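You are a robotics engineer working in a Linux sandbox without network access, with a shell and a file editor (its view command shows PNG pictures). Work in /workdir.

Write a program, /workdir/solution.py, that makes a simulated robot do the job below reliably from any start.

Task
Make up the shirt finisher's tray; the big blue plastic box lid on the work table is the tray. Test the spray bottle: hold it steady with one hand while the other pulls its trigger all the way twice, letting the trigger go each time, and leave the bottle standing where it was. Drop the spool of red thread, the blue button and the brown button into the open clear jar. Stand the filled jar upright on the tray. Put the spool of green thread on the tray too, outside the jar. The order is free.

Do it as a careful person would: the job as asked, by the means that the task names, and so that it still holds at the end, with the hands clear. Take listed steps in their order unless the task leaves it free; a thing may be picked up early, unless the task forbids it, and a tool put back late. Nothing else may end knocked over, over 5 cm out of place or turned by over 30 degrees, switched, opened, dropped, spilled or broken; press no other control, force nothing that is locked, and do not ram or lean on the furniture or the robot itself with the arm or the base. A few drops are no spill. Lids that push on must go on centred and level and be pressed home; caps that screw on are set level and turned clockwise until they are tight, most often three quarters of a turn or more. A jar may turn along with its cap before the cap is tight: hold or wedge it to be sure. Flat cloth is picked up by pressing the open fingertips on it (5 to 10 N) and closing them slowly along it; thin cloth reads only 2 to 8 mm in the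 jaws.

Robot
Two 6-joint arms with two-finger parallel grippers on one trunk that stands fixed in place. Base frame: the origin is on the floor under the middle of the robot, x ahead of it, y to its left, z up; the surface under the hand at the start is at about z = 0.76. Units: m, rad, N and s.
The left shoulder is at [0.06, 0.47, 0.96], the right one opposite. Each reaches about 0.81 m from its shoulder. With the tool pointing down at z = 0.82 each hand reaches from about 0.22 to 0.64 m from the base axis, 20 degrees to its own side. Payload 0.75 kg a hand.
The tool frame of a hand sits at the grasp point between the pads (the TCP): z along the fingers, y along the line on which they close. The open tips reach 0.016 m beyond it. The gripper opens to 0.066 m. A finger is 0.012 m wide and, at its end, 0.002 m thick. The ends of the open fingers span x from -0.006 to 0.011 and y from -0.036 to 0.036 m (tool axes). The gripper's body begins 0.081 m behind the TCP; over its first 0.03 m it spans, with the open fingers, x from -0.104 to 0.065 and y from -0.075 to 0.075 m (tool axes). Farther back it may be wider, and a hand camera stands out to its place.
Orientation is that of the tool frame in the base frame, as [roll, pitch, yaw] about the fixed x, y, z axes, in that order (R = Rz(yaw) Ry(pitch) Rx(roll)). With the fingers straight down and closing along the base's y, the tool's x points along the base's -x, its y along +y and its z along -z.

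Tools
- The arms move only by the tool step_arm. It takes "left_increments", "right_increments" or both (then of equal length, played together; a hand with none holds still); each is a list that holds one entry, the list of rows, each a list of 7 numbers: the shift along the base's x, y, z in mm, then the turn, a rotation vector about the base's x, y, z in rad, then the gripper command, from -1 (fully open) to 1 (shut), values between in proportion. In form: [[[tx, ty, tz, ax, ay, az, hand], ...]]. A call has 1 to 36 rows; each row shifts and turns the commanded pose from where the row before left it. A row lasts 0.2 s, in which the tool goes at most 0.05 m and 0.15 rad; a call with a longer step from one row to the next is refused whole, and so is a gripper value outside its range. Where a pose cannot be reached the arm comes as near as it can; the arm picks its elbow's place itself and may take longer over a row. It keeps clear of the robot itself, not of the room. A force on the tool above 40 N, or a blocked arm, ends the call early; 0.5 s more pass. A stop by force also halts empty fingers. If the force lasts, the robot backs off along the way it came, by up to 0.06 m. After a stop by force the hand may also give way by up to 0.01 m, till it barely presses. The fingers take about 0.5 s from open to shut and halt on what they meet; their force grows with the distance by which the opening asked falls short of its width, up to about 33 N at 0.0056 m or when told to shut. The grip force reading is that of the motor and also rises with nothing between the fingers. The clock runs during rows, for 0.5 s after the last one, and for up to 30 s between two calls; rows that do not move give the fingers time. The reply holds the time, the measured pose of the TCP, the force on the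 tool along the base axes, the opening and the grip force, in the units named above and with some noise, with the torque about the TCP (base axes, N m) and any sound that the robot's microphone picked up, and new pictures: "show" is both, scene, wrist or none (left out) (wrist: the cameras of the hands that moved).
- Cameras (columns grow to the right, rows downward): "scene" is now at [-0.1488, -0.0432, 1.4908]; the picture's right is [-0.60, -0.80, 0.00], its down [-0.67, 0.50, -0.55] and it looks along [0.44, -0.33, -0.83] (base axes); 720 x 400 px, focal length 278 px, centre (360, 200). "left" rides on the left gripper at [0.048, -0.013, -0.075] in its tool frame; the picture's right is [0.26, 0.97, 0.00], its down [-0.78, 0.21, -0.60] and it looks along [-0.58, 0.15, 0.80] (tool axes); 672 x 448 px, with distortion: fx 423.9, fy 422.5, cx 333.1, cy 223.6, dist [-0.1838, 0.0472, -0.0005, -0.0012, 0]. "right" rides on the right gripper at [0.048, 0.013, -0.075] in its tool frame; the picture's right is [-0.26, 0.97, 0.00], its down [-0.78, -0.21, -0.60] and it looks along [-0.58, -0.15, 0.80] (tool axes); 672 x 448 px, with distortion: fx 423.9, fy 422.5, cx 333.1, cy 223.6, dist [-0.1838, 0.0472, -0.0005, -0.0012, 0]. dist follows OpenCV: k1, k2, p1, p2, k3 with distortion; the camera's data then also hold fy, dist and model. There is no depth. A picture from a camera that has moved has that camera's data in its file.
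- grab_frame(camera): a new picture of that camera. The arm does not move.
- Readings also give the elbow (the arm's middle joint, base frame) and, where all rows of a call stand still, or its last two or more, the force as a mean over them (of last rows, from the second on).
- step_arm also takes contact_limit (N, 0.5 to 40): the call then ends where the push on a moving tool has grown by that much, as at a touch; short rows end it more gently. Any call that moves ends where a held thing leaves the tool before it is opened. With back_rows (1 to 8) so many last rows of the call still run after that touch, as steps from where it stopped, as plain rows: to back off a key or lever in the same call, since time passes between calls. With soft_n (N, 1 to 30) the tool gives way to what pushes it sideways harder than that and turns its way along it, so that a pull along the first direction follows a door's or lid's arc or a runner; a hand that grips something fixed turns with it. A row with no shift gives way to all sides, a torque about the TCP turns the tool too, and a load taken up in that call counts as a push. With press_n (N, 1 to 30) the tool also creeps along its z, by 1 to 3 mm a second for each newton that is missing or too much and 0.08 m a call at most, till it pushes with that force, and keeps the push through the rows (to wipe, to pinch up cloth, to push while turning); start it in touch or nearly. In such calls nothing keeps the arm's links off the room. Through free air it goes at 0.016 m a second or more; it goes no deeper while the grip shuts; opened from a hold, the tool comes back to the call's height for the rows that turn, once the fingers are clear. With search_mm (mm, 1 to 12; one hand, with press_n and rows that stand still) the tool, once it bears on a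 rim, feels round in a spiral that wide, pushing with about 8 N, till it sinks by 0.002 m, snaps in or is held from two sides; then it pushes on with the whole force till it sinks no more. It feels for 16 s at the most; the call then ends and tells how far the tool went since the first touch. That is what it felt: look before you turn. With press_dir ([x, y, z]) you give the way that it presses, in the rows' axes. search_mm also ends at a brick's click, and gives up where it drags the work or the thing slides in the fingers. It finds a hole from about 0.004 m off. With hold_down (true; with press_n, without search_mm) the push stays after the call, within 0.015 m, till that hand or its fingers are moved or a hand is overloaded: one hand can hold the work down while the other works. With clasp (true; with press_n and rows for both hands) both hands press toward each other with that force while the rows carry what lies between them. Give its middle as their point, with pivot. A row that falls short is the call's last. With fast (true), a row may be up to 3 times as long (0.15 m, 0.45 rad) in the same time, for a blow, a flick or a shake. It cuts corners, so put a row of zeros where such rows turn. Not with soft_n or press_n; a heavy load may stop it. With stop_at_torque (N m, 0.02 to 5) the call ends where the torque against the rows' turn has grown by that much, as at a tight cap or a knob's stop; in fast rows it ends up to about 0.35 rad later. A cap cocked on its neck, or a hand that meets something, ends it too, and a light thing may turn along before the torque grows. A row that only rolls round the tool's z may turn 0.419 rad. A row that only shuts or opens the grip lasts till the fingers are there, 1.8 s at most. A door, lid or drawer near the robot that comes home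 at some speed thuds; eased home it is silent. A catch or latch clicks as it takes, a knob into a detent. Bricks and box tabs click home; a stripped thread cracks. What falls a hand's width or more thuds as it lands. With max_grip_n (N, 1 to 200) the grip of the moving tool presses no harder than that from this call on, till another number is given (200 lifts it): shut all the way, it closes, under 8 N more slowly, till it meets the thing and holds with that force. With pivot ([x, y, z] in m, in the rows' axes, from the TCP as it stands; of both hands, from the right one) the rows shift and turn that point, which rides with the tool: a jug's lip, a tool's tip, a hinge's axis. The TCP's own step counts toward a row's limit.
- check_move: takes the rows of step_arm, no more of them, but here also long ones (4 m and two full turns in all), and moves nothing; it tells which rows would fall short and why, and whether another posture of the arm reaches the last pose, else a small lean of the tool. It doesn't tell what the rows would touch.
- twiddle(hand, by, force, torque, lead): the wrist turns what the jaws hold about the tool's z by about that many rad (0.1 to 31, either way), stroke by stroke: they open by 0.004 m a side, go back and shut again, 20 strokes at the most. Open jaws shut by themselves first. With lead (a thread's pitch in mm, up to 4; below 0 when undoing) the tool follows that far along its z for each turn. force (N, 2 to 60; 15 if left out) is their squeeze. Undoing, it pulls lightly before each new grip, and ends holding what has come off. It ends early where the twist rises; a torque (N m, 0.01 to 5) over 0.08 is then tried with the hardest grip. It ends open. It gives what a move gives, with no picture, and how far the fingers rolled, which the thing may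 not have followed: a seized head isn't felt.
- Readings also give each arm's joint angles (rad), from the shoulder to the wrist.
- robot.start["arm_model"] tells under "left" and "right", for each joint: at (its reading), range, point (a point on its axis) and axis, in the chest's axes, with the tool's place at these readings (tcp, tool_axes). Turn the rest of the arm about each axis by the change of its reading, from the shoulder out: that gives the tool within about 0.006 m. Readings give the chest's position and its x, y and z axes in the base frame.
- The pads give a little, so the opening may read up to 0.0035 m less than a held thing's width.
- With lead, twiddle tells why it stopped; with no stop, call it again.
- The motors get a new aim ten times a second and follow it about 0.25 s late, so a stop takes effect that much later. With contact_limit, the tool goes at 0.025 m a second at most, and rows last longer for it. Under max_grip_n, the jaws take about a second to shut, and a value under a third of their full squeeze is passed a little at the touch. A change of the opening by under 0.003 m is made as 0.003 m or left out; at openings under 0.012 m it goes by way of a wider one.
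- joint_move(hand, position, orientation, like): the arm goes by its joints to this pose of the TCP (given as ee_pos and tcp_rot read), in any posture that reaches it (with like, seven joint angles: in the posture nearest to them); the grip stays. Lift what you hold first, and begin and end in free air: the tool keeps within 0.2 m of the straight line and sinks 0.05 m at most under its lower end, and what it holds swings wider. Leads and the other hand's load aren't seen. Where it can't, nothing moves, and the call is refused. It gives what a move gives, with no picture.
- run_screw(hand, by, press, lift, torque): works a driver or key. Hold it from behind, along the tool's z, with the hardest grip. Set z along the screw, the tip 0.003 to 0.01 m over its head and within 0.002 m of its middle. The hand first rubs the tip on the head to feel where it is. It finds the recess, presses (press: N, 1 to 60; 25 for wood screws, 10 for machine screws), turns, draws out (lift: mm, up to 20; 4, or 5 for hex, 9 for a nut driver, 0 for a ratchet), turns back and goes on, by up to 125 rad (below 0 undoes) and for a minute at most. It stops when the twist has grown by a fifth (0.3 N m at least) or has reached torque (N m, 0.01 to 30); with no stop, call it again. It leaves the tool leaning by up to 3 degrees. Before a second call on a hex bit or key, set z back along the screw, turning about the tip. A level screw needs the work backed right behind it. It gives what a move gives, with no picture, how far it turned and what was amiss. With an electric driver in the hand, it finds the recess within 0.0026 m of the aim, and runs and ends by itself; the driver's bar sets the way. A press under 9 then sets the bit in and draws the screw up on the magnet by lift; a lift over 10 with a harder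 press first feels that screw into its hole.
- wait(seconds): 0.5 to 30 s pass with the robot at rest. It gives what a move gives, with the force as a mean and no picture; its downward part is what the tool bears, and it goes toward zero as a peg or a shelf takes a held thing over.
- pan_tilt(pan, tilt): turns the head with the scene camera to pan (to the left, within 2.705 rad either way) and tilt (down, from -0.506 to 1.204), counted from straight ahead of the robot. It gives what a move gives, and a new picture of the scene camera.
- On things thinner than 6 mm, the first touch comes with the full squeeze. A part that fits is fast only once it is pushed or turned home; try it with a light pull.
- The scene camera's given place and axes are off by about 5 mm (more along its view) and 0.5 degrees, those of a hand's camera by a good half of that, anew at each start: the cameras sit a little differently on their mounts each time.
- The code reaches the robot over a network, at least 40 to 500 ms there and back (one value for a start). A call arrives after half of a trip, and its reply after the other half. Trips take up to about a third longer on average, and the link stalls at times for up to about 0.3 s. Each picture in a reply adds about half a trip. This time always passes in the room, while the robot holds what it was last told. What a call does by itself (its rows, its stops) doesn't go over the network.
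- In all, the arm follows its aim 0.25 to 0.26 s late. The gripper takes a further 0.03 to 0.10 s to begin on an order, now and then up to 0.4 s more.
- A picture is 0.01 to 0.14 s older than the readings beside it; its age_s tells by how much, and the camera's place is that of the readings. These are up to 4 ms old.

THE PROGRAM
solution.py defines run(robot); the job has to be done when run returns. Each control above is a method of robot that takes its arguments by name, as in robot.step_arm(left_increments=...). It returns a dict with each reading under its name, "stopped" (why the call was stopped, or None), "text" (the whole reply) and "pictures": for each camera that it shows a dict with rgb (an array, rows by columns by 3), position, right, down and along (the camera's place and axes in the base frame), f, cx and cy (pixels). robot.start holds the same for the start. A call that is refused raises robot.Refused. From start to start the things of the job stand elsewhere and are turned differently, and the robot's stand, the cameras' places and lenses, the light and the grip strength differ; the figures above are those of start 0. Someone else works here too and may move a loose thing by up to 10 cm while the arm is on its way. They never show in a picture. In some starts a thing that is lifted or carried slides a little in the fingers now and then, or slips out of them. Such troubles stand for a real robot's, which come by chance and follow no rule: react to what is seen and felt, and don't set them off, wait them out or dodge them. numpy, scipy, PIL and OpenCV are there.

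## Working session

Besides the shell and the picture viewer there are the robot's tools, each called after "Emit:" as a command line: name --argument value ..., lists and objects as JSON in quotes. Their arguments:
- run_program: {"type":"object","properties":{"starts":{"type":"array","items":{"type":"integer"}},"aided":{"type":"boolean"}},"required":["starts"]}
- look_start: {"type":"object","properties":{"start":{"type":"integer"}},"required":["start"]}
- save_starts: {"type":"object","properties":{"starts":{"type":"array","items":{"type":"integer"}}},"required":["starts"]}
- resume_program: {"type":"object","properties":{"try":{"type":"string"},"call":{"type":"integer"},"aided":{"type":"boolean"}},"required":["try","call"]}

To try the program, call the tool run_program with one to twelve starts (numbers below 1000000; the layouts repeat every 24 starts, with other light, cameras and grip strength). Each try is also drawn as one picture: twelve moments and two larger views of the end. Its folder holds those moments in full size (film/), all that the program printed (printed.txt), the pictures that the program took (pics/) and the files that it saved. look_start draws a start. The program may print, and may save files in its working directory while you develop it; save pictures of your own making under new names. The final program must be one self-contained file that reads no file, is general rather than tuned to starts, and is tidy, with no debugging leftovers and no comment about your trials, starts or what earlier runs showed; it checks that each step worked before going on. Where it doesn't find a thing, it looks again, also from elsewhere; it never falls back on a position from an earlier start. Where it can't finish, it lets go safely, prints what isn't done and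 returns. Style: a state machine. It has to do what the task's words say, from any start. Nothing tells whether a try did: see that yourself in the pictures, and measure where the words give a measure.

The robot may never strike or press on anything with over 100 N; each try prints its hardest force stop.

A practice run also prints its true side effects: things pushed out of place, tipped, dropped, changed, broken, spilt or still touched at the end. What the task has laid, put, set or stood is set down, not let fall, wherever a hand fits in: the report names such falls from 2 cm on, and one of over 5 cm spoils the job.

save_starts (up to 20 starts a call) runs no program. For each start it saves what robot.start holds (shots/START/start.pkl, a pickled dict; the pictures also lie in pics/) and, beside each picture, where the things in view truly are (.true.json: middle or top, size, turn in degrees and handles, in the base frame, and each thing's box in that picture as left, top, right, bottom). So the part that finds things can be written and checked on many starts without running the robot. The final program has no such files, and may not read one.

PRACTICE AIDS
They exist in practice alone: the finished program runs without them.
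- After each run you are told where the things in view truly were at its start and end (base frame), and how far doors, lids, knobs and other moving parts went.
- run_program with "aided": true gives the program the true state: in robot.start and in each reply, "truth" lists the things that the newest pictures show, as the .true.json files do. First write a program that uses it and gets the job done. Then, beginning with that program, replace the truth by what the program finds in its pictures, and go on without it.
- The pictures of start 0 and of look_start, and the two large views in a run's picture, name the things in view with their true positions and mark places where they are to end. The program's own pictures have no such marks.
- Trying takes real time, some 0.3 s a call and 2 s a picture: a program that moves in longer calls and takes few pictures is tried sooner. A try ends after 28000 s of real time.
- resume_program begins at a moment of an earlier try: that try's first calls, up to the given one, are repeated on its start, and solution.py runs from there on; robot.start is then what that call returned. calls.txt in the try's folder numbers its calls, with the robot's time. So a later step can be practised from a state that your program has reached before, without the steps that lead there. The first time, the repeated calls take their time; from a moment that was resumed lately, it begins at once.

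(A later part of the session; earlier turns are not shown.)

```bash
cd /workdir; cat dev/p/6_job.py
```

```text
# ---------------------------------------------------------------- the job

FILLING = ("blue button", "brown button", "red spool")
GUARD = 22.0                            # an unexpected touch of this force ends a move near things
RETREAT = 0.07
CARRY_HEIGHT = 0.05
YAWS = np.arange(-12, 12) * np.pi / 12
# The trigger is squeezed against the collar behind it: the height of the fingers, the collar's radius,
# and the openings that show the trigger to be at its stop.
PINCH_HEIGHT, PINCH_ROLL, COLLAR_RADIUS, PULLED_GAPS = 0.201, 0.24, 0.018, (0.042, 0.053)
PINCH_STOPS = (0.09, 0.04)

# How high a thing is gripped, how far the fingertips go past that, the opening on the way in, the force,
# the openings of a good grip, the distances at which the hand stops to look on its way in, how much higher
# it comes in, and how much it matters that the fingers point straight down.
Grip = collections.namedtuple("Grip", "height depth opening force widths stops hover lean_cost")
GRIPS = {"button": Grip(0.0, 0.0, 0.040, 12, (0.016, 0.025), (0.07, 0.028), 0.006, 1.2),
         "spool": Grip(0.030, 0.011, 0.052, 15, (0.019, 0.031), (0.07, 0.028), 0.0, 0.7),
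         "jar": Grip(0.119, 0.010, FULL_GAP, 28, (0.039, 0.051), (0.07, 0.028), 0.0, 0.7),
         "bottle": Grip(0.197, 0.010, 0.060, 30, (0.029, 0.040), (0.11, 0.06), 0.0, 0.7)}
SHOULDER_GRIP = Grip(0.161, 0.011, FULL_GAP, 26, (0.049, 0.063), (0.12, 0.05), 0.013, 0.0)


def pinch_pose(bottle, axes, gap, roll=0.0):
    """The pose in which a hand that is open by gap has one pad at the back of the collar and the other before
    the trigger. The hand is rolled from the level axes so that the pad at the trigger is the lower one."""
    front = np.sign(axes[..., 1] @ heading(bottle.yaw))[..., None]
    back = bottle.place + PINCH_HEIGHT * UP - COLLAR_RADIUS * front * axes[..., 1]
    axes = axes @ spin(2, roll * front[..., 0] * np.sign(axes[..., 2, 0]))
    return back + gap / 2 * front * axes[..., 1] - axes @ (TIP - [0, 0, 0.008]), axes


class Hold:
    """A way for an arm to hold a thing, with the fingers leaning by tilt toward yaw. point is the spot
    of the tool that meets the thing's axis, height above its foot."""

    def __init__(self, thing, grip, arm, tilt):
        self.thing, self.grip, self.arm, self.tilt = thing, grip, arm, tilt
        self.height, depth = (SPOOL_RADIUS, 0.009) if thing.lying else self.grip[:2]
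        self.point = TIP - [0, 0, depth]
        if thing.kind == "button":
            share = 0.6 * np.clip(tilt / 0.5, -1, 1)
            self.point = TIP + [share * TIP_HALF_WIDTH, 0, 0]
            self.height = TIP_HALF_WIDTH * abs(np.sin(tilt)) * (1 - abs(share))
        self.yaw = self.standoff = self.lifted = None

    def tcp(self, foot, axes):
        return foot + self.height * UP - axes @ self.point

    def firm(self):
        return self.grip.widths[0] < self.arm.gap < self.grip.widths[1]

    def in_hand(self):
        """The thing where the hand has it, if that is level."""
        position, axes = self.arm.pose
        turn = rotation_vector(axes @ pointing(self.yaw, self.tilt).T)[2]
        return self.thing.moved(position + axes @ self.point - self.height * UP - self.thing.place, turn)


class Job(Planner):
    """The state machine. Each state does one step and returns the state that follows."""

    def __init__(self, robot):
        super().__init__(robot)
        self.in_jar, self.set_on_tray, self.pulls = set(), set(), 0
        self.bottle_home = None             # how the bottle stood before a hand first took it
        self.step, self.hold, self.spots, self.returning = None, None, None, False
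        self.setbacks = collections.Counter()

    def run(self):
        state = self.explore
        while state:
            try:
                state = state()
            except Failure as failure:
                print(f"{self.step or 'looking'}: {failure}")
                self.setbacks[self.step] += 1
                state = self.recover if sum(self.setbacks.values()) < 40 else self.give_up

    # ------------------------------------------------------------ knowing where the things are

    def others(self, name):
        carried = [arm.carried for arm in self.arms]
        return [thing for thing in self.things.values() if thing.name not in (name, "tray") and thing not in carried]

    def confirm(self, name, view, span=0.007):
        """Updates a thing's place from a picture. Tells whether it is there; None if the picture leaves that open."""
        thing, others = self.things[name], self.others(name)
        share = in_sight(thing, view, others)
        if share < 0.3:
            return None
        sight = thing.place + thing.height / 2 * UP - view.position
        steep = -unit(sight)[2] > 0.55
        found = refine(thing, [view], span, others, LEVEL if steep else np.array([UP, unit(np.cross(UP, sight))]))
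        found.place[2] = thing.place[2]
        trace("confirm", self, name, view, share, found)
        near = np.linalg.norm(sight) < 0.25
        if convincing(found) or found.edge > (0.55 if near and name == "jar" else 0.8 if near else 1.15):
            if share > 0.45:
                self.things[name] = found
            return True
        return False if share > (0.75 if name == "jar" else 0.45) and found.edge < 0.55 else None

    def watch(self, view, names):
        """Fails if the picture shows that one of these things has left its place."""
        for name in names:
            if self.confirm(name, view, 0.009) is False:
                raise Failure(f"the {name} is no longer where it was")

    def seek(self, name, views, low=WORK_LOW, high=WORK_HIGH):
        found = search(name, views, np.maximum(low, WORK_LOW), np.minimum(high, WORK_HIGH), self.things)
        if found:
            self.things[name] = found
        trace("seek", self, name, found)
        return found is not None

    def review(self, names):
        """Looks until each of these things has been seen, where it was or anywhere else on the table."""
        wanted, views = [name for name in names if name in self.things], []
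        while wanted and len(views) < 5:
            views.append(self.look([self.things[name] for name in wanted], views))
            for name in list(wanted):
                place = self.things[name].place[:2]
                seen = self.confirm(name, views[-1])
                if seen or len(views) > 1 and self.seek(name, views, place - 0.15, place + 0.15):
                    wanted.remove(name)
        wanted += [name for name in names if name not in self.things]
        if wanted:
            views += self.survey(self.arms[0], [(x, y) for x in (0.3, 0.52) for y in (-0.48, -0.25, -0.02)], views)
            for name in wanted:
                if not self.seek(name, views):
                    self.things.pop(name, None)

    def on_tray(self, name):
        return (name in self.set_on_tray and name in self.things and "tray" in self.things
                and tray_overhang(self.things["tray"], self.things[name].place) < -0.008 - self.things[name].reach)

    def bottle_astray(self):
        home, bottle = self.bottle_home, self.things.get("bottle")
        return bool(home) and (not bottle or np.linalg.norm(bottle.place - home.place) > 0.016
                               or np.cos(bottle.yaw - home.yaw) < np.cos(0.28))

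    def open_steps(self):
        steps = [name for name in FILLING if name not in self.in_jar]
        steps += [name for name in ("jar", "green spool") if not self.on_tray(name)]
        return steps + ["spray test"] * (self.pulls < 2) + ["bottle"] * self.bottle_astray()

    # ------------------------------------------------------------ choosing grasps

    def over_jar(self, hold):
        """Poses that hold a thing in the jar's mouth: joint angles at the hover, TCPs, axes and merits."""
        if hold.thing.kind == "button":
            tilts, height = (-0.6, -0.3, 0, 0.3, 0.6), 0.008
        elif hold.thing.lying:
            tilts, height = [hold.tilt - np.copysign(np.pi / 2, hold.tilt)], 0.015
        else:
            tilts, height = [hold.tilt], hold.height - 0.01
        yaw, tilt, bend = combinations(YAWS, tilts, [1, -1])
        axes = pointing(yaw, tilt)
        tcp = self.things["jar"].place + (JAR_HEIGHT + height) * UP - axes @ hold.point
        q, merit = self.rate(hold.arm, tcp, axes, [0.04 * UP, 0 * UP], bend, hold.grip.opening, ("jar", hold.thing.name))
        return q[0], tcp, axes, merit - 0.3 * np.abs(tilt) - 2 * np.maximum(np.abs(tilt) - 0.9, 0)

    def over_spots(self, hold, bend, spots, yaws=YAWS):
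        """Poses that stand a thing on one of the spots: joint angles above it, TCPs, axes and merits."""
        which, yaw = combinations(np.arange(len(spots)), yaws)
        axes = pointing(yaw, hold.tilt)
        tcp = hold.tcp(spots[which], axes)
        offsets = [0.03 * UP, 0 * UP, -0.5 * RETREAT * axes[..., 2], -RETREAT * axes[..., 2]]
        q, merit = self.rate(hold.arm, tcp, axes, offsets, bend, hold.grip.opening, ("table", "tray", hold.thing.name))
        return q[0], tcp, axes, merit + self.appeal(hold, spots)[which]

    def appeal(self, hold, spots):
        """Near spots are better, and on the tray those toward its middle; the jar leaves the arm's own side free."""
        merit = -2 * np.linalg.norm(spots - hold.thing.place, axis=1)
        if spots[0, 2] > TABLE:
            merit -= 20 * np.maximum(np.linalg.norm(spots - self.things["tray"].place, axis=1) - 0.12, 0)
        return merit + 5 * MIRROR[hold.arm.side] * spots[:, 1] * (hold.thing.kind == "jar")

    def free_spots(self, spots, thing):
        blocks = sum((other.blocks() for other in self.others(thing.name)), [])
        return spots[distances(spots + 0.003 * UP, blocks) > thing.reach + 0.045]

    def tray_spots(self, thing):
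        """Free places on the tray's floor, between its ribs."""
        tray = self.things["tray"]
        x, y = TRAY_HALF - thing.reach - [0.04, 0.018]
        lanes = [lane for lane in (-0.14, -0.087, -0.029, 0.029, 0.087, 0.14) if abs(lane) < y]
        local = np.column_stack(combinations(np.linspace(-x, x, 4), lanes, TRAY_FLOOR))
        return self.free_spots(tray.place + local @ spin(2, tray.yaw).T, thing)

    def grasps(self, thing, grip, tilts, yaws):
        """For each arm, bend of its wrist and tilt: a Hold, the bend, and for all yaws the merits and the
        joint angles at the standoff and at the thing."""
        for arm, bend, tilt in itertools.product(self.arms, (1, -1), tilts):
            hold, axes = Hold(thing, grip, arm, tilt), pointing(yaws, tilt)
            offsets = [grip.hover * UP - share * grip.stops[0] * axes[..., 2] for share in (1, 0.6, 0.3, 0)]
            offsets += [0 * UP] + [0.035 * UP] * (grip is not SHOULDER_GRIP)
            touching = ("table", "tray", thing.name) if thing.place[2] > TABLE else ("table", thing.name)
            q, merit = self.rate(arm, hold.tcp(thing.place, axes), axes, offsets, bend, grip.opening, touching)
            if np.isfinite(merit).any():
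                yield hold, bend, merit - 0.15 * self.effort(arm, q[0]), q[0], q[4]

    def best_hold(self, thing, spots):
        """The grasp that serves best for taking the thing to one of the spots, or into the jar; or None."""
        if spots is not None and not len(spots):
            return None
        yaws = thing.yaw + np.array([0, np.pi]) if thing.lying or thing.kind == "bottle" else YAWS
        best, best_merit = None, -np.inf
        for hold, bend, merit, standoffs, _ in self.grasps(thing, GRIPS[thing.kind], np.radians(np.arange(-56, 57, 8)), yaws):
            merit -= 0.25 * (hold.arm.side == "left") + hold.grip.lean_cost * max(-hold.tilt, 1.8 * hold.tilt)
            if spots is None:
                merit += self.over_jar(hold)[-1].max()
            elif thing.kind == "bottle":
                merit += self.over_spots(hold, bend, spots, yaws)[-1].reshape(len(spots), -1).max(0)
            else:
                merit += self.over_spots(hold, bend, spots)[-1].max()
            merit += 0.15 * self.setbacks[self.step] * self.random.normal(size=len(merit))     # to vary what has failed
            k = merit.argmax()
            if merit[k] > best_merit:
                best, best_merit = hold, merit[k]
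                hold.yaw, hold.standoff = yaws[k], standoffs[k]
        trace("hold", self, best, best_merit)
        return best

    def pinch(self, arm, partner):
        """The best way for the arm to come at the trigger from one side: its merit and the joint angles at its standoff."""
        bottle = self.things["bottle"]
        side, skew, tilt, bend = combinations([-1, 1], np.radians([10, 20, 30]), np.radians([70, 80, 90, -70, -80, -90]), [1, -1])
        axes = pointing(bottle.yaw + side * (np.pi / 2 + skew) + np.pi * (tilt < 0), tilt)
        offsets = [-distance * axes[..., 2] for distance in (*PINCH_STOPS, 0)]
        q, merit = self.rate(arm, *pinch_pose(bottle, axes, FULL_GAP), offsets, bend, FULL_GAP, ("bottle", "trigger"), partner)
        merit = merit - 1.5 * np.abs(skew - np.radians(18)) - np.abs(np.abs(tilt) - np.pi / 2)
        return merit.max(), q[0, merit.argmax()]

    def spray_hold(self):
        """The best grasp of the bottle's shoulder that leaves the trigger to the other hand, or None."""
        bottle = self.things["bottle"]
        best, best_merit = None, -np.inf
        for hold, _, merit, standoffs, postures in self.grasps(bottle, SHOULDER_GRIP, np.radians([65, 75, 85]), YAWS):
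            merit += 0.15 * self.setbacks[self.step] * self.random.normal(size=len(merit)) + hold.tilt - np.pi / 2
            for k in np.flatnonzero(np.isfinite(merit)):
                total = merit[k] + self.pinch(hold.arm.partner, (postures[k], FULL_GAP))[0]
                if total > best_merit:
                    best, best_merit = hold, total
                    hold.yaw, hold.standoff = YAWS[k], standoffs[k]
        trace("hold", self, best, best_merit)
        return best

    def plan(self, step):
        """The grasp for a step, or None, and the spots on which the thing may then be set down."""
        if step == "spray test":
            return self.spray_hold(), None
        if step not in self.things:
            return None, None
        thing = self.things[step]
        spots = None if step in FILLING else self.bottle_home.place[None] if step == "bottle" else self.tray_spots(thing)
        return self.best_hold(thing, spots), spots

    def plan_room(self, step):
        """The same for moving the bottle to the nearest places on the table at which the step can be done."""
        bottle, blocks, serving = self.things["bottle"], self.obstacles(), []
        shifts = np.column_stack(combinations(np.arange(-0.12, 0.09, 0.04), np.arange(-0.2, 0.21, 0.04), 0.0))
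        spots = self.free_spots(bottle.place + shifts[np.argsort(np.linalg.norm(shifts, axis=1))], bottle)
        spots = spots[(distances(spots + 0.01 * UP, blocks["tray"] + blocks["laundry"]) > 0.048) & (spots[:, 0] > 0.27)]
< truncated lines 267-277 >
...oints' friction would feign one."""
        if arm.slide(position, axes, 0.005, **({"contact_limit": GUARD} if axes[2, 2] < -0.5 else {})):
            raise Failure(f"the {arm.side} hand touched something on its way")

    def grasp(self, hold):
        """Goes to the thing, stopping to look at it on the way, and shuts the fingers on it."""
        arm, name, stops = hold.arm, hold.thing.name, hold.grip.stops
        axes = pointing(hold.yaw, hold.tilt)
        hover = hold.grip.hover * UP
        self.park(arm.partner)
        arm.open(hold.grip.opening)
        self.travel(arm, hold.standoff)
        for distance, nearer in zip(stops, stops[1:] + (0.0,)):
            view = arm.photograph()
            seen = self.confirm(name, view, 0.009 if distance == stops[0] else 0.005)
            if seen is False or seen is None and distance == stops[0]:
                raise Failure("it is no longer where it was")
            self.watch(view, {"jar", "bottle"} - {name})
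            hold.thing = self.things[name]
            tcp = hold.tcp(hold.thing.place, axes) + hover
            if np.linalg.norm(np.cross(tcp - arm.pose[0], axes[:, 2])) > 0.005:
                arm.slide(tcp - distance * axes[:, 2], axes)
            self.guarded(arm, tcp - nearer * axes[:, 2], axes)
            arm.settle(0.002)
        if name == "bottle":
            self.bottle_home = self.bottle_home or hold.thing
        if hold.thing.kind == "button":
            arm.touch_down()
        elif hover.any():
            arm.slide(tcp - hover, axes, 0.004)
            arm.settle()
        trace("at", self, arm, tcp - hover)
        arm.shut(hold.grip.force)
        trace("shut", self, arm, tcp - hover)
        if not hold.firm():
            raise Failure(f"the fingers did not get hold of it (opening {arm.gap:.3f} m)")

    def check_hold(self, hold, view=None):
        """Makes sure by feel, and by a picture if one is given, that the thing still sits in the fingers as it should."""
        if not hold.firm():
            raise Failure("it has slipped out of the fingers")
        _, axes = hold.arm.pose
        if view and hold.thing.kind != "button" and abs(axes[2, 2] + np.cos(hold.tilt)) < 0.05:
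            due, views = hold.in_hand(), [view.unmasked()]
            near = refine(due, views, 0.004)
            far = refine(near, views, 0.026, plane=np.array([UP, unit(np.cross(UP, axes[:, 1]))]))
            trace("in hand", self, due, near)
            trace("in hand", self, due, far)
            if far.edge > max(near.edge + 0.25, 0.75) and np.linalg.norm(far.place - due.place) > 0.009:
                raise Failure("it has slid in the fingers")

    def let_go(self, arm):
        """Opens the fingers gently and draws them back; from the bottle's shoulder they rise first."""
        arm.open(min(arm.gap + 0.022, FULL_GAP), 3)
        if self.hold and self.hold.arm is arm and self.hold.grip is SHOULDER_GRIP:
            arm.slide(self.hold.tcp(self.hold.thing.place, arm.pose[1]) * UP + arm.pose[0] * (1 - UP) + SHOULDER_GRIP.hover * UP, step=0.004)
            arm.settle()
        position, axes = forward(arm.side, arm.target)
        for length in (RETREAT, 0.6 * RETREAT, 0.3 * RETREAT):
            goal = position - length * axes[:, 2] + 0.004 * UP
            if reachable(arm.solve(between(position, goal, 8), axes)).all():
                arm.slide(goal)
                break

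    def squeeze(self, arm, sprayer, axes):
        """Shuts the fingers on trigger and collar and opens them again, keeping the one at the collar in its place.
        Returns the smallest opening."""
        def step(opening, gap, rows=1):
            arm.opening = opening
            with contextlib.suppress(Failure):      # a trigger that gives way is taken for a lost hold
                arm.follow([arm.solve(*pinch_pose(sprayer, axes, gap, PINCH_ROLL))] * rows, max_grip_n=200)
            trace("pinch", self, arm, pinch_pose(sprayer, axes, arm.gap, PINCH_ROLL))

        with contextlib.suppress(Failure):
            arm.slide(*pinch_pose(sprayer, axes, FULL_GAP, PINCH_ROLL), 0.003)
        step(FULL_GAP, FULL_GAP)
        for opening in np.arange(FULL_GAP - 0.005, PULLED_GAPS[0] - 0.002, -0.005):
            step(opening, max(arm.gap - 0.004, PULLED_GAPS[1]))
        step(0.03, PULLED_GAPS[1], 3)
        arm.photograph()
        least = arm.gap
        for opening in np.linspace(least, FULL_GAP, 4)[1:]:
            step(opening, opening)
        return least

    # ------------------------------------------------------------ the states

    def explore(self):
        """Photographs the table with both hands, calibrates the arms and finds the things."""
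        right, left = self.arms
        self.things = {}
        views = self.survey(right, [(0.55, -0.35), (0.55, -0.08), (0.4, -0.2)])
        x, y = next(iter(colour_peaks("tray", views, WORK_LOW, WORK_HIGH, 1)), (0.6, -0.2, 0))[:2]
        views += self.survey(right, [(x, y)] + [(0.33, y + side) for side in (-0.17, -0.1, -0.04, 0.02, 0.08, 0.14)], views)
        views += self.survey(left, [(0.5, y + 0.1)] + [(0.35, y + side) for side in (-0.03, 0.03, 0.08, 0.12, 0.16, 0.2)])
        matches = match_features(views)
        if calibrate(self.arms, views, matches) < 120:
            raise Failure("the pictures do not agree")
        while sum(self.seek(name, views) for name in NAMES if name not in self.things):
            calibrate(self.arms, views, matches, landmarks(list(self.things.values()), views))
            self.things = {name: refine(thing, views, 0.008, self.others(name)) for name, thing in self.things.items()}
        trace("explored", self)
        return self.choose

    def choose(self):
        """Looks over the table and picks the next step that can be done."""
        self.step = self.hold = None
        self.review([name for name in NAMES if name not in self.in_jar])
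        if "unknown" in self.obstacles():
            raise Failure("not found: " + ", ".join(name for name in NAMES if name not in {*self.things, *self.in_jar}))
        steps = [step for step in self.open_steps() if self.setbacks[step] < 7]
        steps = [step for step in steps if step != "bottle"] or steps
        for self.step in steps:
            self.hold, self.spots = self.plan(self.step)
            if self.hold:
                return self.steady_bottle if self.step == "spray test" else self.pick_up
        for self.step in steps:
            self.setbacks[self.step] += 1
            self.hold, self.spots = self.plan_room(self.step)
            if self.hold:
                return self.pick_up
        self.step = None
        if steps:
            raise Failure("no way found to do: " + ", ".join(steps))
        return self.finish

    def pick_up(self):
        hold, arm = self.hold, self.hold.arm
        self.grasp(hold)
        position, axes = arm.pose
        arm.carried, self.returning = hold.thing, False
        arm.load = (np.vstack([corners[::4] for corners, _ in hold.thing.parts()]) - position) @ axes
        self.set_on_tray.discard(hold.thing.name)
        lifted = position + (0.015 if hold.thing.kind == "bottle" else CARRY_HEIGHT) * UP
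        hold.lifted = arm.solve(lifted, axes)
        arm.slide(lifted, step=0.006)
        self.check_hold(hold, None if hold.thing.kind == "button" else arm.photograph())
        return self.drop_in_jar if self.spots is None else self.set_down

    def drop_in_jar(self):
        hold, arm, name = self.hold, self.hold.arm, self.hold.thing.name
        q, tcp, axes, merit = self.over_jar(hold)
        best = (merit - 0.3 * self.effort(arm, q)).argmax()
        if not np.isfinite(merit[best]):
            raise Failure("the jar's mouth is out of reach")
        offset = tcp[best] - self.things["jar"].place
        self.travel(arm, q[best])
        view = arm.photograph()
        self.check_hold(hold, view)
        seen = self.confirm("jar", view, 0.005)
        if seen is None:
            asides = tcp[best] + 0.045 * UP + np.array([[0.045], [-0.045]]) * axes[best][:, 1]
            postures = arm.solve(asides, axes[best])
            room = np.where(reachable(postures), self.clearance(arm, np.nan_to_num(postures)), 0)
            if room.max() > 0.01:
                arm.slide(asides[room.argmax()], axes[best])
                seen = self.confirm("jar", arm.photograph(), 0.005)
                arm.slide(tcp[best] + 0.04 * UP, axes[best])
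        if not seen:
            raise Failure("the jar is no longer where it was")
        tcp = self.things["jar"].place + offset
        arm.slide(tcp + 0.02 * UP, axes[best], 0.005)
        arm.settle()
        self.guarded(arm, tcp, axes[best])
        arm.settle(0.002)
        self.check_hold(hold)
        trace("at", self, arm, tcp)
        del self.things[name]
        arm.open(arm.gap + 0.014, 3)
        arm.slide(tcp + 0.04 * UP)
        arm.open()
        return self.check_jar

    def check_jar(self):
        """Looks into the jar for what was dropped and, failing that, makes sure that it has not ended beside it."""
        name, jar = self.hold.thing.name, self.things["jar"]
        self.in_jar.add(name)
        views = []
        for distance, slant in [((0.21, 0.27), (0.12, 0.22))] * 2 + [((0.3, 0.45), (0.2, 0.7))] * 3:
            views.append(self.look([jar], views, distance, slant))
            found = search(name, views[-1:], jar.place[:2] - 0.03, jar.place[:2] + 0.03, {})
            trace("seek", self, name, found)
            if len(views) < 3 and found and np.linalg.norm((found.place - jar.place)[:2]) < jar.reach:
                return self.choose
        found = search(name, views, jar.place[:2] - 0.18, jar.place[:2] + 0.18, self.things)
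        trace("seek", self, name, found)
        if found and np.linalg.norm((found.place - jar.place)[:2]) > jar.reach + 0.008:
            self.things[name] = found
            self.in_jar.remove(name)
            raise Failure("it has missed the jar")
        return self.choose

    def set_down(self):
        hold, arm, name = self.hold, self.hold.arm, self.hold.thing.name
        yaws = np.array([hold.yaw]) if name == "bottle" or self.returning else YAWS
        if name == "bottle":
            yaws += self.bottle_home.yaw - hold.thing.yaw
        q, tcp, axes, merit = self.over_spots(hold, np.sign(arm.q[4]), self.spots, yaws)
        merit = np.zeros(1) if self.returning else merit - 0.2 * self.effort(arm, q)
        some = np.argsort(-merit)[:min(40, np.isfinite(merit).sum())]
        best = some[self.carry(arm, tcp[some], axes[some], -merit[some], hold.tilt)]
        self.check_hold(hold)
        if not self.returning and name != "bottle":
            self.watch(arm.photograph(), ["tray"])
        arm.touch_down()
        trace("at", self, arm, tcp[best])
        self.check_hold(hold)
        self.things[name] = hold.in_hand()
        self.things[name].place[2] = self.spots[0, 2]
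        self.let_go(arm)
        if self.spots[0, 2] > TABLE:
            self.set_on_tray.add(name)
        return self.choose

    def put_back(self):
        """Takes a thing back to where it was picked up."""
        self.returning = True
        if self.spots is None:
            self.travel(self.hold.arm, self.hold.lifted)
        self.spots = self.hold.thing.place[None]
        return self.set_down

    def steady_bottle(self):
        """One hand takes hold of the bottle and the other comes up beside the trigger."""
        holder, arm = self.hold.arm, self.hold.arm.partner
        self.grasp(self.hold)
        merit, standoff = self.pinch(arm, (holder.q, holder.gap))
        if not np.isfinite(merit):
            raise Failure("the trigger is out of reach")
        self.travel(arm, standoff)
        return self.pull_trigger

    def pull_trigger(self):
        """The free hand goes round trigger and collar, squeezes them, opens and draws back."""
        arm, bottle = self.hold.arm.partner, self.things["bottle"]
        standoff, axes = forward(arm.side, arm.target)
        sprayer = Thing("sprayer", bottle.place, bottle.yaw)
        for distance in PINCH_STOPS[1:] + (0.0,):
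            view = arm.photograph()
            view.other_arm = None
            view.renew()
            found = refine(sprayer, [view], 0.008, plane=np.array([UP, axes[:, 1]]))
            trace("in hand", self, bottle, found)
            if not convincing(found):
                raise Failure("the trigger is not where it should be")
            sprayer = found
            tcp = pinch_pose(sprayer, axes, FULL_GAP - 0.003)[0]
            if np.linalg.norm(np.cross(tcp - arm.pose[0], axes[:, 2])) > 0.002:
                arm.slide(tcp + axes[:, 2] * ((arm.pose[0] - tcp) @ axes[:, 2]), axes)
                arm.settle()
            self.guarded(arm, tcp - distance * axes[:, 2], axes)
            arm.settle()
            trace("at", self, arm, tcp - distance * axes[:, 2])
        arm.photograph()
        gap = self.squeeze(arm, sprayer, axes)
        arm.slide(tcp, axes, 0.003)
        arm.settle()
        trace("pinch", self, arm, (tcp, axes))
        arm.slide(standoff, axes)
        trace("pinch", self, arm, (standoff, axes))
        self.check_hold(self.hold)
        if not PULLED_GAPS[0] < gap < PULLED_GAPS[1]:
            raise Failure(f"the trigger did not go to its stop (opening {gap:.3f} m)")
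        self.pulls += 1
        return self.pull_trigger if self.pulls < 2 else self.leave_bottle

    def leave_bottle(self):
        self.park(self.hold.arm.partner)
        self.let_go(self.hold.arm)
        return self.choose

    def recover(self):
        """Puts back what a hand still holds, and draws the hands back from what they are near."""
        hold = self.hold
        if hold and hold.arm.carried:
            if hold.firm() and not self.returning:
                return self.put_back
            if hold.firm():
                hold.arm.touch_down()
            self.things[hold.thing.name] = hold.in_hand()
            self.things[hold.thing.name].place[2] = TABLE
            self.let_go(hold.arm)
        for arm in (hold.arm.partner, hold.arm) if hold else self.arms:
            if self.clearance(arm, arm.q) < 0.5 * MARGIN:
                self.let_go(arm)
            arm.open()
        if self.setbacks[None] > 3:
            return self.finish
        return self.choose if self.things else self.explore

    def finish(self):
        for arm in sorted(self.arms, key=lambda arm: arm.pose[0][2], reverse=True):
            self.park(arm)
        return self.report

    def give_up(self):
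        for arm in self.arms:
            with contextlib.suppress(Failure):
                if arm.carried:
                    arm.touch_down()
                self.let_go(arm)
        return self.report

    def report(self):
        print("Not done: " + ", ".join(self.open_steps()) if self.open_steps() else "The job is done.")


def run(robot):
    Job(robot).run()
```

```bash
cd /workdir; sed -n 262,282p dev/p/6_job.py; cat dev/p/2_arm.py
```

```text
        """The same for moving the bottle to the nearest places on the table at which the step can be done."""
        bottle, blocks, serving = self.things["bottle"], self.obstacles(), []
        shifts = np.column_stack(combinations(np.arange(-0.12, 0.09, 0.04), np.arange(-0.2, 0.21, 0.04), 0.0))
        spots = self.free_spots(bottle.place + shifts[np.argsort(np.linalg.norm(shifts, axis=1))], bottle)
        spots = spots[(distances(spots + 0.01 * UP, blocks["tray"] + blocks["laundry"]) > 0.048) & (spots[:, 0] > 0.27)]
        for spot in spots:
            self.things["bottle"] = Thing("bottle", spot, bottle.yaw)
            if len(serving) < 4 and self.plan(step)[0]:
                serving.append(spot)
        self.things["bottle"] = bottle
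        return self.best_hold(bottle, np.array(serving)), np.array(serving)

    # ------------------------------------------------------------ handling things

    def guarded(self, arm, position, axes):
        """A slow straight move. On the way down it ends at a touch; sideways the joints' friction would feign one."""
        if arm.slide(position, axes, 0.005, **({"contact_limit": GUARD} if axes[2, 2] < -0.5 else {})):
            raise Failure(f"the {arm.side} hand touched something on its way")

    def grasp(self, hold):
        """Goes to the thing, stopping to look at it on the way, and shuts the fingers on it."""

# ---------------------------------------------------------------- moving an arm

class Arm:
    """One arm. Joint angles are true ones: the readings plus the calibrated offsets."""

    def __init__(self, robot, side):
        self.robot, self.side, self.partner = robot, side, None
        self.errors = np.zeros(12)          # joint offsets, then the camera's shift and turn on its mount
        self.opening = FULL_GAP             # as commanded
        self.load, self.carried = NO_LOAD, None
        self.drift = np.zeros(6)            # which way each joint last ran, from -1 to 1
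        self.bias = np.zeros(6)
        self.read(robot.start)
        self.rejoin()
        first = View(robot.start["pictures"][side], self)
        self.stated_mount, self.frame = first.mount, first.filled

    def read(self, reply):
        q, mirror = reply[self.side + "_joint angles"], MIRROR[self.side]
        self.reading = np.array([mirror * q[0], q[1], q[3], mirror * q[4], q[5], mirror * q[6]])
        self.gap = reply[self.side + "_finger_gap"]
        self.force = np.array(reply.get(self.side + "_mean force") or reply[self.side + "_ft_force"])

    @property
    def q(self):
        return self.reading + self.errors[:6]

    @property
    def pose(self):
        return forward(self.side, self.q)

    @property
    def mount(self):
        return corrected(self.stated_mount, self.errors)

    def solve(self, position, axes):
        return inverse(self.side, position, axes, np.sign(self.q[4]))

    def call(self, control, **arguments):
        try:
            reply = getattr(self.robot, control)(**arguments)
        except self.robot.Refused as refusal:
            raise Failure(f"a move of the {self.side} arm was refused: {refusal}") from None
        self.read(reply)
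        self.partner.read(reply)
        return reply

    def lag(self, q):
        """How far the command has to lead the joints to make up for their load and friction."""
        elbow, wrist, tcp, _ = links(self.side, q)
        torque = (7.9 * elbow + 8.9 * wrist + 2.3 * tcp - 19.1 * SHOULDER[self.side]) @ heading(q[0])
        sag = np.array([0, -3.0 * torque, -7, 0, 0, 0])
        friction = np.array([3, 5 + 1.5 * abs(torque), 7.5, 3.5, 4.5, 3])
        return 1e-3 * (sag + friction * self.drift)

    def rejoin(self):
        """Takes up the command again where a stop or a press has left the arm."""
        self.target, self.bias, self.exact = self.q, np.zeros(6), False
        self.sent = self.command(self.q)

    def command(self, q):
        return forward(self.side, q - self.errors[:6] + self.lag(q) + self.bias)

    def row(self, q):
        self.drift = np.clip(self.drift + (q - self.target) / 0.002, -1, 1)
        self.target = q
        position, axes = self.command(q)
        shift, turn = position - self.sent[0], rotation_vector(axes @ self.sent[1].T)
        self.sent = position, axes
        return [*map(float, 1000 * shift), *map(float, turn), float(1 - 2 * self.opening / FULL_GAP)]

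    def follow(self, path, **options):
        """Plays one row for each set of joint angles. Tells whether an asked-for touch ended it."""
        for first in range(0, len(path), 36):
            before = self.sent
            rows = [self.row(q) for q in path[first:first + 36]]
            try:
                reply = self.call("step_arm", **{self.side + "_increments": [rows]}, **options)
            except Failure:
                self.sent, self.target = before, self.q
                raise
            if reply["stopped"] or "press_n" in options:
                self.rejoin()
            if reply["stopped"]:
                if "as much as was asked" in reply["stopped"]:
                    return True
                if "is now the measured one" in reply["stopped"]:
                    self.sent = forward(self.side, self.reading)
                raise Failure(f"the {self.side} arm {reply['stopped']}")
        return False

    def leap(self, q):
        """Goes by the joints, which is the way through a straight wrist."""
        position, axes = self.command(q)
        mirror = MIRROR[self.side]
        like = [mirror * q[0], q[1], 0, q[2], mirror * q[3], q[4], mirror * q[5]]
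        reply = self.call("joint_move", hand=self.side, position=position.tolist(), like=list(map(float, like)),
                          orientation=Rotation.from_matrix(axes).as_euler("xyz").tolist())
        self.sent, self.target, self.exact = (position, axes), q, True
        if reply["stopped"]:
            self.rejoin()
            raise Failure(f"the {self.side} arm {reply['stopped']}")

    def relax(self):
        """Drops all corrections and, if the command is known only roughly, sets it anew."""
        self.bias = np.zeros(6)
        if not self.exact:
            self.leap(self.q)

    def swing(self, q):
        """Moves on a straight line in joint space."""
        start = self.target
        positions, axes = forward(self.side, between(start, q, 20))
        way = np.linalg.norm(np.diff(positions, axis=0), axis=1).max()
        turn = np.linalg.norm(rotation_vector(axes[1:] @ np.swapaxes(axes[:-1], 1, 2)), axis=1).max()
        pace = 0.75 if self.carried else 1.0
        count = 2 + 20 * max(way / 0.024, turn / 0.08, np.abs(q - start).max() / 20 / 0.1) / pace
        path = start + eased(count)[:, None] * (q - start)
        straight = np.flatnonzero(np.abs(path[:, 4]) < 0.8 * STRAIGHT_WRIST)
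        if len(straight):
            self.follow(path[:straight[0]])
            self.leap(path[min(straight[-1] + 1, len(path) - 1)])
            path = path[straight[-1] + 2:]
        self.follow(path)
        if np.abs(self.q - q).max() > 0.12:
            self.rejoin()
            raise Failure(f"the {self.side} arm did not get where it was sent")

    def slide(self, position, axes=None, step=0.008, **options):
        """Moves the tool on a straight line. Tells whether an asked-for touch ended the move."""
        start, start_axes = forward(self.side, self.target)
        turn = np.zeros(3) if axes is None else rotation_vector(axes @ start_axes.T)
        share = eased(1.5 + max(np.linalg.norm(position - start) / step, np.linalg.norm(turn) / 0.05))[:, None]
        path = self.solve(start + share * (position - start),
                          Rotation.from_rotvec(share * turn).as_matrix() @ start_axes)
        if not reachable(path).all() or np.abs(np.diff(np.vstack([self.target, path]), axis=0)).max() > 0.5:
            raise Failure(f"the {self.side} arm cannot move straight to {np.round(position, 3)}")
        return self.follow(path, **options)

    def settle(self, tolerance=0.0015):
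        """Corrects the command until the tool has come to its target."""
        goal = self.target
        for _ in range(5):
            if np.linalg.norm(self.pose[0] - forward(self.side, goal)[0]) < tolerance:
                return
            error = np.clip(goal - self.q, -0.03, 0.03)
            self.drift = np.clip(self.drift + np.sign(error) * np.maximum(np.abs(error) - 0.001, 0) / 0.004, -1, 1)
            self.bias = np.clip(self.bias + 0.7 * error, -0.05, 0.05)
            self.follow([goal, goal])

    def touch_down(self):
        """Lowers the tool until it, or what it holds, rests on something."""
        for _ in range(6):
            height = self.pose[0][2]
            self.follow([self.target] * 8, press_n=4, press_dir=[0, 0, -1])
            if height - self.pose[0][2] < 0.001:
                return
        raise Failure(f"the {self.side} hand found nothing to rest on")

    def open(self, gap=FULL_GAP, steps=1):
        self.load, self.carried = NO_LOAD, None
        for self.opening in np.linspace(self.gap, min(gap, FULL_GAP), steps + 1)[1:]:
            self.follow([self.target])

    def shut(self, force):
        self.opening = 0.0
        self.follow([self.target] * 8, max_grip_n=force)

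    def photograph(self):
        return View(self.robot.grab_frame(camera=self.side)["pictures"][self.side], self)
```

```bash
cd /workdir; cat dev/p/1_base.py dev/p/3_view.py
```

```text
"""Makes up the shirt finisher's tray and tests the spray bottle.

The hands first photograph the table. These pictures calibrate both arms and show where the
things are. A state machine then does one part of the job after the other, looking again before
every grasp and checking every result. Units are m, rad and N, in the base frame.
"""
import collections
import contextlib
import copy
import itertools

import cv2
import numpy as np
from scipy.optimize import least_squares
from scipy.sparse.csgraph import dijkstra
from scipy.spatial.distance import cdist
from scipy.spatial.transform import Rotation

TABLE = 0.76
UP = np.array([0.0, 0.0, 1.0])
LEVEL = np.eye(3)[:2]


class Failure(Exception):
    """A step did not work."""


# ---------------------------------------------------------------- geometry

def unit(v):
    v = np.asarray(v, float)
    return v / np.maximum(np.linalg.norm(v, axis=-1, keepdims=True), 1e-12)


def heading(angle):
    """Level unit vectors at these angles from the x axis."""
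    return np.stack([np.cos(angle), np.sin(angle), np.zeros_like(angle)], -1)


def spin(axis, angle):
    """Rotation matrices about the x (0), y (1) or z (2) axis."""
    angle = np.asarray(angle, float)
    i, j = (axis + 1) % 3, (axis + 2) % 3
    m = np.zeros(angle.shape + (3, 3))
    m[..., axis, axis] = 1
    m[..., i, i] = m[..., j, j] = np.cos(angle)
    m[..., j, i] = np.sin(angle)
    m[..., i, j] = -np.sin(angle)
    return m


def rotation_vector(matrix):
    return Rotation.from_matrix(matrix).as_rotvec()


def pointing(yaw, tilt):
    """Tool axes with a level closing line; the fingers lean by tilt from straight down toward yaw."""
    return spin(2, yaw) @ spin(1, np.pi - np.asarray(tilt, float))


def yaw_of(axes):
    return np.arctan2(-axes[..., 0, 1], axes[..., 1, 1])


def combinations(*values):
    """Every combination of the values, as one flat array for each argument."""
    return [a.ravel() for a in np.meshgrid(*values, indexing="ij")]


# ---------------------------------------------------------------- the arms' shape

SHOULDER = {"left": np.array([0.06, 0.47, 0.96]), "right": np.array([0.06, -0.47, 0.96])}
MIRROR = {"left": -1.0, "right": 1.0}
UPPER_ARM, FOREARM, HAND = np.array([0.05955, 0.0, 0.3]), 0.3, 0.2
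JOINT_LOW = np.array([-2.9, -1.6, 0.6, -2.9, -1.7, -2.9])
JOINT_HIGH = np.array([2.9, 1.15, 2.85, 2.9, 2.05, 2.9])
STRAIGHT_WRIST = 0.3            # a wrist that is bent by less than this is nearly singular
FULL_GAP = 0.066
TIP = np.array([0.0036, 0.0, 0.0158])   # middle of the fingers' ends, in the tool frame
TIP_HALF_WIDTH = 0.0047
NO_LOAD = np.zeros((0, 3))

# Spheres (x, y, z, radius) that fill a finger, y counted from its pad, and the gripper's body.
FINGER = 1e-3 * np.array([
    [1, 1.5, 13.3, 2.5], [6.3, 1.5, 13.3, 2.5], [0, 3.5, 6, 4], [6.5, 3.5, 6, 4],
    [0, 5.5, -4, 5.5], [7, 5.5, -4, 5.5], [-1, 8, -16, 8], [8, 8, -16, 8],
    [-2, 11, -32, 11], [9, 11, -32, 11], [-2, 14, -52, 14], [16, 14, -52, 14],
    [-2, 15, -72, 15], [16, 15, -72, 15]])
BODY = 1e-3 * np.array(
    [[x, y, -98, 20] for x in (-10, 14) for y in (-58, -29, 0, 29, 58)]
    + [[-78, -10, -108, 30], [-78, 10, -108, 30], [-45, 0, -118, 27], [48, -13, -86, 22],
       [48, 13, -86, 22], [0, 0, -130, 42], [0, 0, -165, 38], [0, 0, -200, 42]])


def links(side, q):
    """Elbow, wrist, TCP and tool axes for joint angles q."""
    axes = spin(2, q[..., 0]) @ spin(1, q[..., 1])
    elbow = SHOULDER[side] + axes @ UPPER_ARM
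    axes = axes @ spin(1, q[..., 2])
    wrist = elbow + FOREARM * axes[..., 2]
    axes = axes @ spin(2, q[..., 3]) @ spin(1, q[..., 4]) @ spin(2, q[..., 5])
    return elbow, wrist, wrist + HAND * axes[..., 2], axes


def forward(side, q):
    return links(side, q)[2:]


def inverse(side, position, axes, bend):
    """Joint angles for tool poses, with the wrist bent to the side of bend; NaN if out of reach."""
    d = position - HAND * axes[..., 2] - SHOULDER[side]
    out = np.hypot(d[..., 0], d[..., 1])
    upper, crook = np.linalg.norm(UPPER_ARM), np.arctan2(UPPER_ARM[0], UPPER_ARM[2])
    cosine = (out ** 2 + d[..., 2] ** 2 - upper ** 2 - FOREARM ** 2) / (2 * upper * FOREARM)
    fold = np.arccos(np.clip(cosine, -1, 1))
    waist = np.arctan2(d[..., 1], d[..., 0])
    lift = np.arctan2(out, d[..., 2]) - np.arctan2(FOREARM * np.sin(fold), upper + FOREARM * cosine)
    m = np.swapaxes(spin(2, waist) @ spin(1, lift + fold), -1, -2) @ axes
    q = np.stack([waist, lift - crook, fold + crook,
                  np.arctan2(bend * m[..., 1, 2], bend * m[..., 0, 2]),
                  bend * np.arccos(np.clip(m[..., 2, 2], -1, 1)),
                  np.arctan2(bend * m[..., 2, 1], -bend * m[..., 2, 0])], -1)
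    good = ((q > JOINT_LOW) & (q < JOINT_HIGH)).all(-1) & (np.abs(q[..., 4]) > STRAIGHT_WRIST)
    return np.where(good[..., None], q, np.nan)


def reachable(q):
    return np.isfinite(q[..., 0])


def arm_spheres(side, q, gap, load=NO_LOAD):
    """Centres and radii of spheres that fill the arm: first its load, then the fingers, then the rest."""
    finger = FINGER + [0, gap / 2, 0, 0]
    hand = np.vstack([np.c_[load, np.zeros(len(load))], finger, finger * [1, -1, 1, 1], BODY])
    elbow, wrist, tcp, axes = links(side, q)
    centres = [tcp[..., None, :] + hand[:, :3] @ np.swapaxes(axes, -1, -2),
               wrist[..., None, :] + np.linspace(0.17, 1, 6)[:, None] * (elbow - wrist)[..., None, :]]
    return np.concatenate(centres, -2), np.r_[hand[:, 3], np.full(5, 0.042), 0.055]


# ---------------------------------------------------------------- obstacles and routes

def block(centre, z, half=(0.0, 0.0), corner=0.0, yaw=0.0, skin=0.0):
    """An upright block from z[0] to z[1], grown by corner sideways and by skin all round."""
    return [centre[0], centre[1], z[0], z[1], half[0], half[1], corner, yaw, skin]


def distances(points, blocks):
    """Signed distance of each point to the nearest of the blocks."""
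    x, y, low, high, half_x, half_y, corner, yaw, skin = np.array(blocks, np.float32).T
    points = points.astype(np.float32)
    dx, dy, z = points[..., :1] - x, points[..., 1:2] - y, points[..., 2:]
    a = np.abs(dx * np.cos(yaw) + dy * np.sin(yaw)) - half_x
    b = np.abs(dy * np.cos(yaw) - dx * np.sin(yaw)) - half_y

    def join(u, v):
        return np.sqrt(np.maximum(u, 0) ** 2 + np.maximum(v, 0) ** 2) + np.minimum(np.maximum(u, v), 0)

    return (join(join(a, b) - corner, np.maximum(low - z, z - high)) - skin).min(-1)


def shortest_route(nodes, tolls, weights, passable):
    """The numbers of the nodes on a short chain of passable legs, or None. It leads from the first node
    to one of the goals, which are the next nodes; tolls adds a cost to each goal."""
    cost = cdist(nodes * weights, nodes * weights) + 0.01
    cost[cost > np.sort(cost, axis=1)[:, min(16, len(nodes) - 1), None]] = 0
    known = {}

    def free(a, b):
        if (a, b) not in known:
            known[a, b] = passable(nodes[a], nodes[b])
        return known[a, b]

    for _ in range(150):
        length, before = dijkstra(cost, directed=False, indices=0, return_predecessors=True)
        chain = [1 + np.argmin(length[1:1 + len(tolls)] + tolls)]
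        if not np.isfinite(length[chain[0]]):
            return None
        while chain[0] != 0:
            chain.insert(0, before[chain[0]])
        blocked = [leg for leg in zip(chain, chain[1:]) if not free(*leg)]
        for a, b in blocked:
            cost[a, b] = cost[b, a] = 0
        if not blocked:
            route = [0]
            while route[-1] != chain[-1]:
                route.append(next(node for node in reversed(chain) if free(route[-1], node)))
            return route
    return None


def between(a, b, count):
    return a + np.linspace(0, 1, int(count) + 1)[:, None] * (b - a)


def eased(count):
    """Shares of a move for so many rows, starting and ending gently."""
    share = np.linspace(0, 1, int(count) + 1)[1:]
    return share - 0.1 * np.sin(2 * np.pi * share)


# ---------------------------------------------------------------- pictures and calibration

FOCAL, SIZE = 423.0, (780, 490)         # of the pictures, once they are rid of distortion
CENTRE = np.array(SIZE) / 2
FINGER_APEX = np.array([[0.0083, -0.0335, 0.0155], [0.0083, 0.0335, 0.0155]])
# Corners of the two convex parts of a finger, y counted from its pad.
FINGER_OUTLINE = [1e-3 * np.array(corners) for corners in (
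    [[9, -1, 17], [-2, -1, 17], [9, 3, 17], [-2, 3, 17], [21, -1, -45], [-16, -1, -45], [21, 27, -45], [-16, 27, -45],
     [-22, -1, -70], [-22, 27, -70]],
    [[20, -1, -36], [20, 27, -36], [28, -1, -45], [28, 27, -45], [32, -1, -60], [32, 27, -60],
     [-16, -1, -60], [-16, 27, -60]])]


class View:
    """A hand camera's picture, with the camera's calibrated place."""

    def __init__(self, picture, arm):
        self.arm, self.reading, self.gap, self.load = arm, arm.reading, arm.gap, arm.load
        tcp, axes = forward(arm.side, arm.reading)
        u, _, v = np.linalg.svd(np.column_stack([picture[key] for key in ("right", "down", "along")]))
        self.mount = (np.array(picture["position"]) - tcp) @ axes, axes.T @ u @ v
        lens = np.array([[picture["f"], 0, picture["cx"]], [0, picture.get("fy", picture["f"]), picture["cy"]], [0, 0, 1]])
        ideal = np.array([[FOCAL, 0, CENTRE[0]], [0, FOCAL, CENTRE[1]], [0, 0, 1]])
        maps = cv2.initUndistortRectifyMap(lens, np.array(picture.get("dist", [0] * 5), float), None, ideal,
                                           SIZE, cv2.CV_32FC1)
        raw = np.ascontiguousarray(picture["rgb"], np.uint8)
        self.rgb = cv2.remap(raw, *maps, cv2.INTER_CUBIC, borderMode=cv2.BORDER_REPLICATE)
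        self.filled = cv2.erode(cv2.remap(np.ones(raw.shape[:2], np.uint8), *maps, cv2.INTER_NEAREST), np.ones((5, 5)),
                                borderValue=0)
        self.other_arm = arm.partner and arm_spheres(arm.partner.side, arm.partner.q, arm.partner.gap)
        self.maps = {}
        self.renew()

    def camera(self, errors):
        """Place and axes of the camera, in the tool frame and in the base frame, for these errors."""
        place, turned = corrected(self.mount, errors)
        tcp, axes = forward(self.arm.side, self.reading + errors[:6])
        return (place, turned), (tcp + axes @ place, axes @ turned)

    def renew(self):
        """Applies the arm's calibration and marks the pixels that the robot itself leaves free."""
        in_tool, (self.position, self.axes) = self.camera(self.arm.errors)
        self.free = hand_window(self.filled, in_tool, self.gap, self.load)
        if self.other_arm:
            for centre, radius in zip((self.other_arm[0] - self.position) @ self.axes, self.other_arm[1]):
                if centre[2] > max(radius, 0.6 * np.hypot(*centre[:2])):
                    pixel = CENTRE + FOCAL * centre[:2] / centre[2]
                    size = FOCAL * radius * np.linalg.norm(centre) / centre[2] ** 2
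                    cv2.circle(self.free, pixel.astype(int).tolist(), int(size), 0, -1)

    def unmasked(self):
        """The same view, with the fingers and their load not masked out."""
        view = copy.copy(self)
        view.free = self.filled
        return view

    def project(self, points):
        return project(points, self.position, self.axes)


def corrected(mount, errors):
    return mount[0] + errors[6:9], Rotation.from_rotvec(errors[9:]).as_matrix() @ mount[1]


def hand_window(frame, mount, gap, load):
    """The frame without the pixels that the fingers and their load cover."""
    free = frame.copy()
    parts = [(part + [0, gap / 2, 0]) * [1, sign, 1] for part in FINGER_OUTLINE for sign in (-1, 1)]
    for part in filter(len, parts + [load]):
        cv2.fillConvexPoly(free, cv2.convexHull(project(part, *mount).astype(np.int32)), 0)
    return cv2.erode(free, np.ones((5, 5)))


def project(points, position, axes):
    local = (points - position) @ axes
    return CENTRE + FOCAL * local[..., :2] / np.maximum(local[..., 2:], 0.005)


def sample(image, pixels):
    pixels = pixels.astype(np.float32)
    return cv2.remap(image, pixels[..., 0], pixels[..., 1], cv2.INTER_LINEAR)


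def rays(pixels):
    flat = (np.asarray(pixels, float) - CENTRE) / FOCAL
    return unit(np.concatenate([flat, np.ones_like(flat[..., :1])], -1))


def finger_apexes(views):
    """Pixels of the open fingers' outermost corners: they stay dark in all pictures of one hand."""
    bright = np.sort([view.rgb.max(2) for view in views], axis=0)[-2]
    expected = project(FINGER_APEX, *views[0].mount)
    dark = (cv2.GaussianBlur(bright, (0, 0), 1) < 0.5 * (40 + np.median(bright[:100]))).astype(np.uint8)
    dark = cv2.morphologyEx(dark, cv2.MORPH_OPEN, np.ones((3, 3)))
    pixels = np.argwhere(dark)[:, ::-1]
    found = []
    for apex, other in (expected, expected[::-1]):
        near = pixels[np.linalg.norm(pixels - apex, axis=1) < 70]
        if not len(near):
            return None
        found.append(near[np.argmax(near @ [0.5 * np.sign(other[0] - apex[0]), -1])])
    return np.array(found, float)


def features(view):
    """Distinct spots of the picture as laid flat on the table: their places, rays and descriptions."""
    x, y = np.arange(0.1, 0.95, 0.001), np.arange(-0.7, 0.6, 0.001)
    grid = np.column_stack(combinations(x, y, TABLE + 0.02)).reshape(len(x), len(y), 3)
    pixels = view.project(grid)
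    flat = sample(cv2.cvtColor(view.rgb, cv2.COLOR_RGB2GRAY), pixels)
    mask = sample(view.free, pixels) * (np.linalg.norm(grid - view.position, axis=2) < 0.75)
    sift = cv2.SIFT_create(1500, contrastThreshold=0.008, enable_precise_upscale=True)
    points = {point.pt: point for point in sift.detect(flat, cv2.erode(mask, np.ones((9, 9))))}
    if len(points) < 10:
        return None
    for point in points.values():
        point.angle = 0
    points, words = sift.compute(flat, list(points.values()))
    places = grid[0, 0] + 0.001 * np.array([[point.pt[1], point.pt[0], 0] for point in points])
    return places, rays(view.project(places)), np.sqrt(words / words.sum(1, keepdims=True))


def match_features(views):
    """Pairs of rays to the same spot: the two views' numbers and the two directions."""
    found = [(k, *some) for k, some in enumerate(map(features, views)) if some]
    pairs = []
    for (i, places_i, rays_i, words_i), (j, places_j, rays_j, words_j) in itertools.combinations(found, 2):
        if np.linalg.norm(views[i].position - views[j].position) > 0.03:
            likeness = words_i @ words_j.T * (cdist(places_i, places_j) < 0.08)
            best = likeness.argmax(1)
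            second, first = np.sqrt(np.maximum(2 - 2 * np.partition(likeness, -2, axis=1)[:, -2:], 0)).T
            good = np.flatnonzero((first < np.minimum(0.8 * second, 0.45)) & (likeness.argmax(0)[best] == np.arange(len(best))))
            pairs += [(i, j, *rays_i[k], *rays_j[best[k]]) for k in good[np.argsort(first[good] / second[good])[:40]]]
    pairs = np.reshape(pairs, (-1, 8))
    return pairs[:, 0].astype(int), pairs[:, 1].astype(int), pairs[:, 2:5], pairs[:, 5:]


def calibrate(arms, views, matches, marks=()):
    """Fits the joint offsets and camera mounts so that all pictures agree; returns how many matches do.

    marks holds, for spots of known height, that height and the (view, pixel) sightings.
    """
    spread = np.tile([0.02, 0.007, 0.007, 0.03, 0.03, 0.03] + [0.004] * 3 + [0.004] * 3, (len(arms), 1))
    own = [[view for view in views if view.arm is arm and view.gap > FULL_GAP - 0.001] for arm in arms]
    apexes = [finger_apexes(some) if len(some) > 2 else None for some in own]
    first, second, first_rays, second_rays = matches

    def misses(x):
        errors = dict(zip(arms, x.reshape(spread.shape) * spread))
        cameras = {view: view.camera(errors[view.arm]) for view in views}
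        positions, axes = (np.array([cameras[view][1][k] for view in views]) for k in (0, 1))
        a = np.einsum("nij,nj->ni", axes[first], first_rays)
        b = np.einsum("nij,nj->ni", axes[second], second_rays)
        baseline = unit(positions[second] - positions[first])
        across_a, across_b = np.cross(baseline, a), np.cross(baseline, b)
        epipolar = FOCAL * (across_a * b).sum(1) / np.sqrt((across_a ** 2 + across_b ** 2).sum(1) + 1e-9)
        rest = [np.zeros(0)]
        for some, apex in zip(own, apexes):
            if apex is not None:
                rest.append((project(FINGER_APEX, *cameras[some[0]][0]) - apex).ravel())
        for z, sightings in marks:
            spots = []
            for view, pixel in sightings:
                position, turned = cameras[view][1]
                direction = turned @ rays(pixel)
                spots.append((position + direction * (z - position[2]) / direction[2])[:2])
            rest.append(2000 * (spots - np.mean(spots, axis=0)).ravel())
        return epipolar, np.concatenate(rest)

    x = (np.array([arm.errors for arm in arms]) / spread).ravel()
    for scale in (7, 4, 2.5, 1.5, 1) if marks else (30, 20, 12, 7, 4, 2.5, 1.5, 1, 1):
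        epipolar, rest = misses(x)
        weights = 0.7 / scale / (1 + (epipolar / scale) ** 2)
        rest_weights = 1 / np.sqrt(1 + (rest / (2 * scale)) ** 2)

        def residuals(trial):
            epipolar, rest = misses(trial)
            return np.r_[weights * epipolar, rest_weights * rest, trial]

        x = least_squares(residuals, x, max_nfev=3).x
    for arm, errors in zip(arms, x.reshape(spread.shape) * spread):
        arm.target = arm.target + (errors - arm.errors)[:6]
        arm.errors = errors
    for view in views:
        view.renew()
    return int((np.abs(misses(x)[0]) < 1).sum())
```

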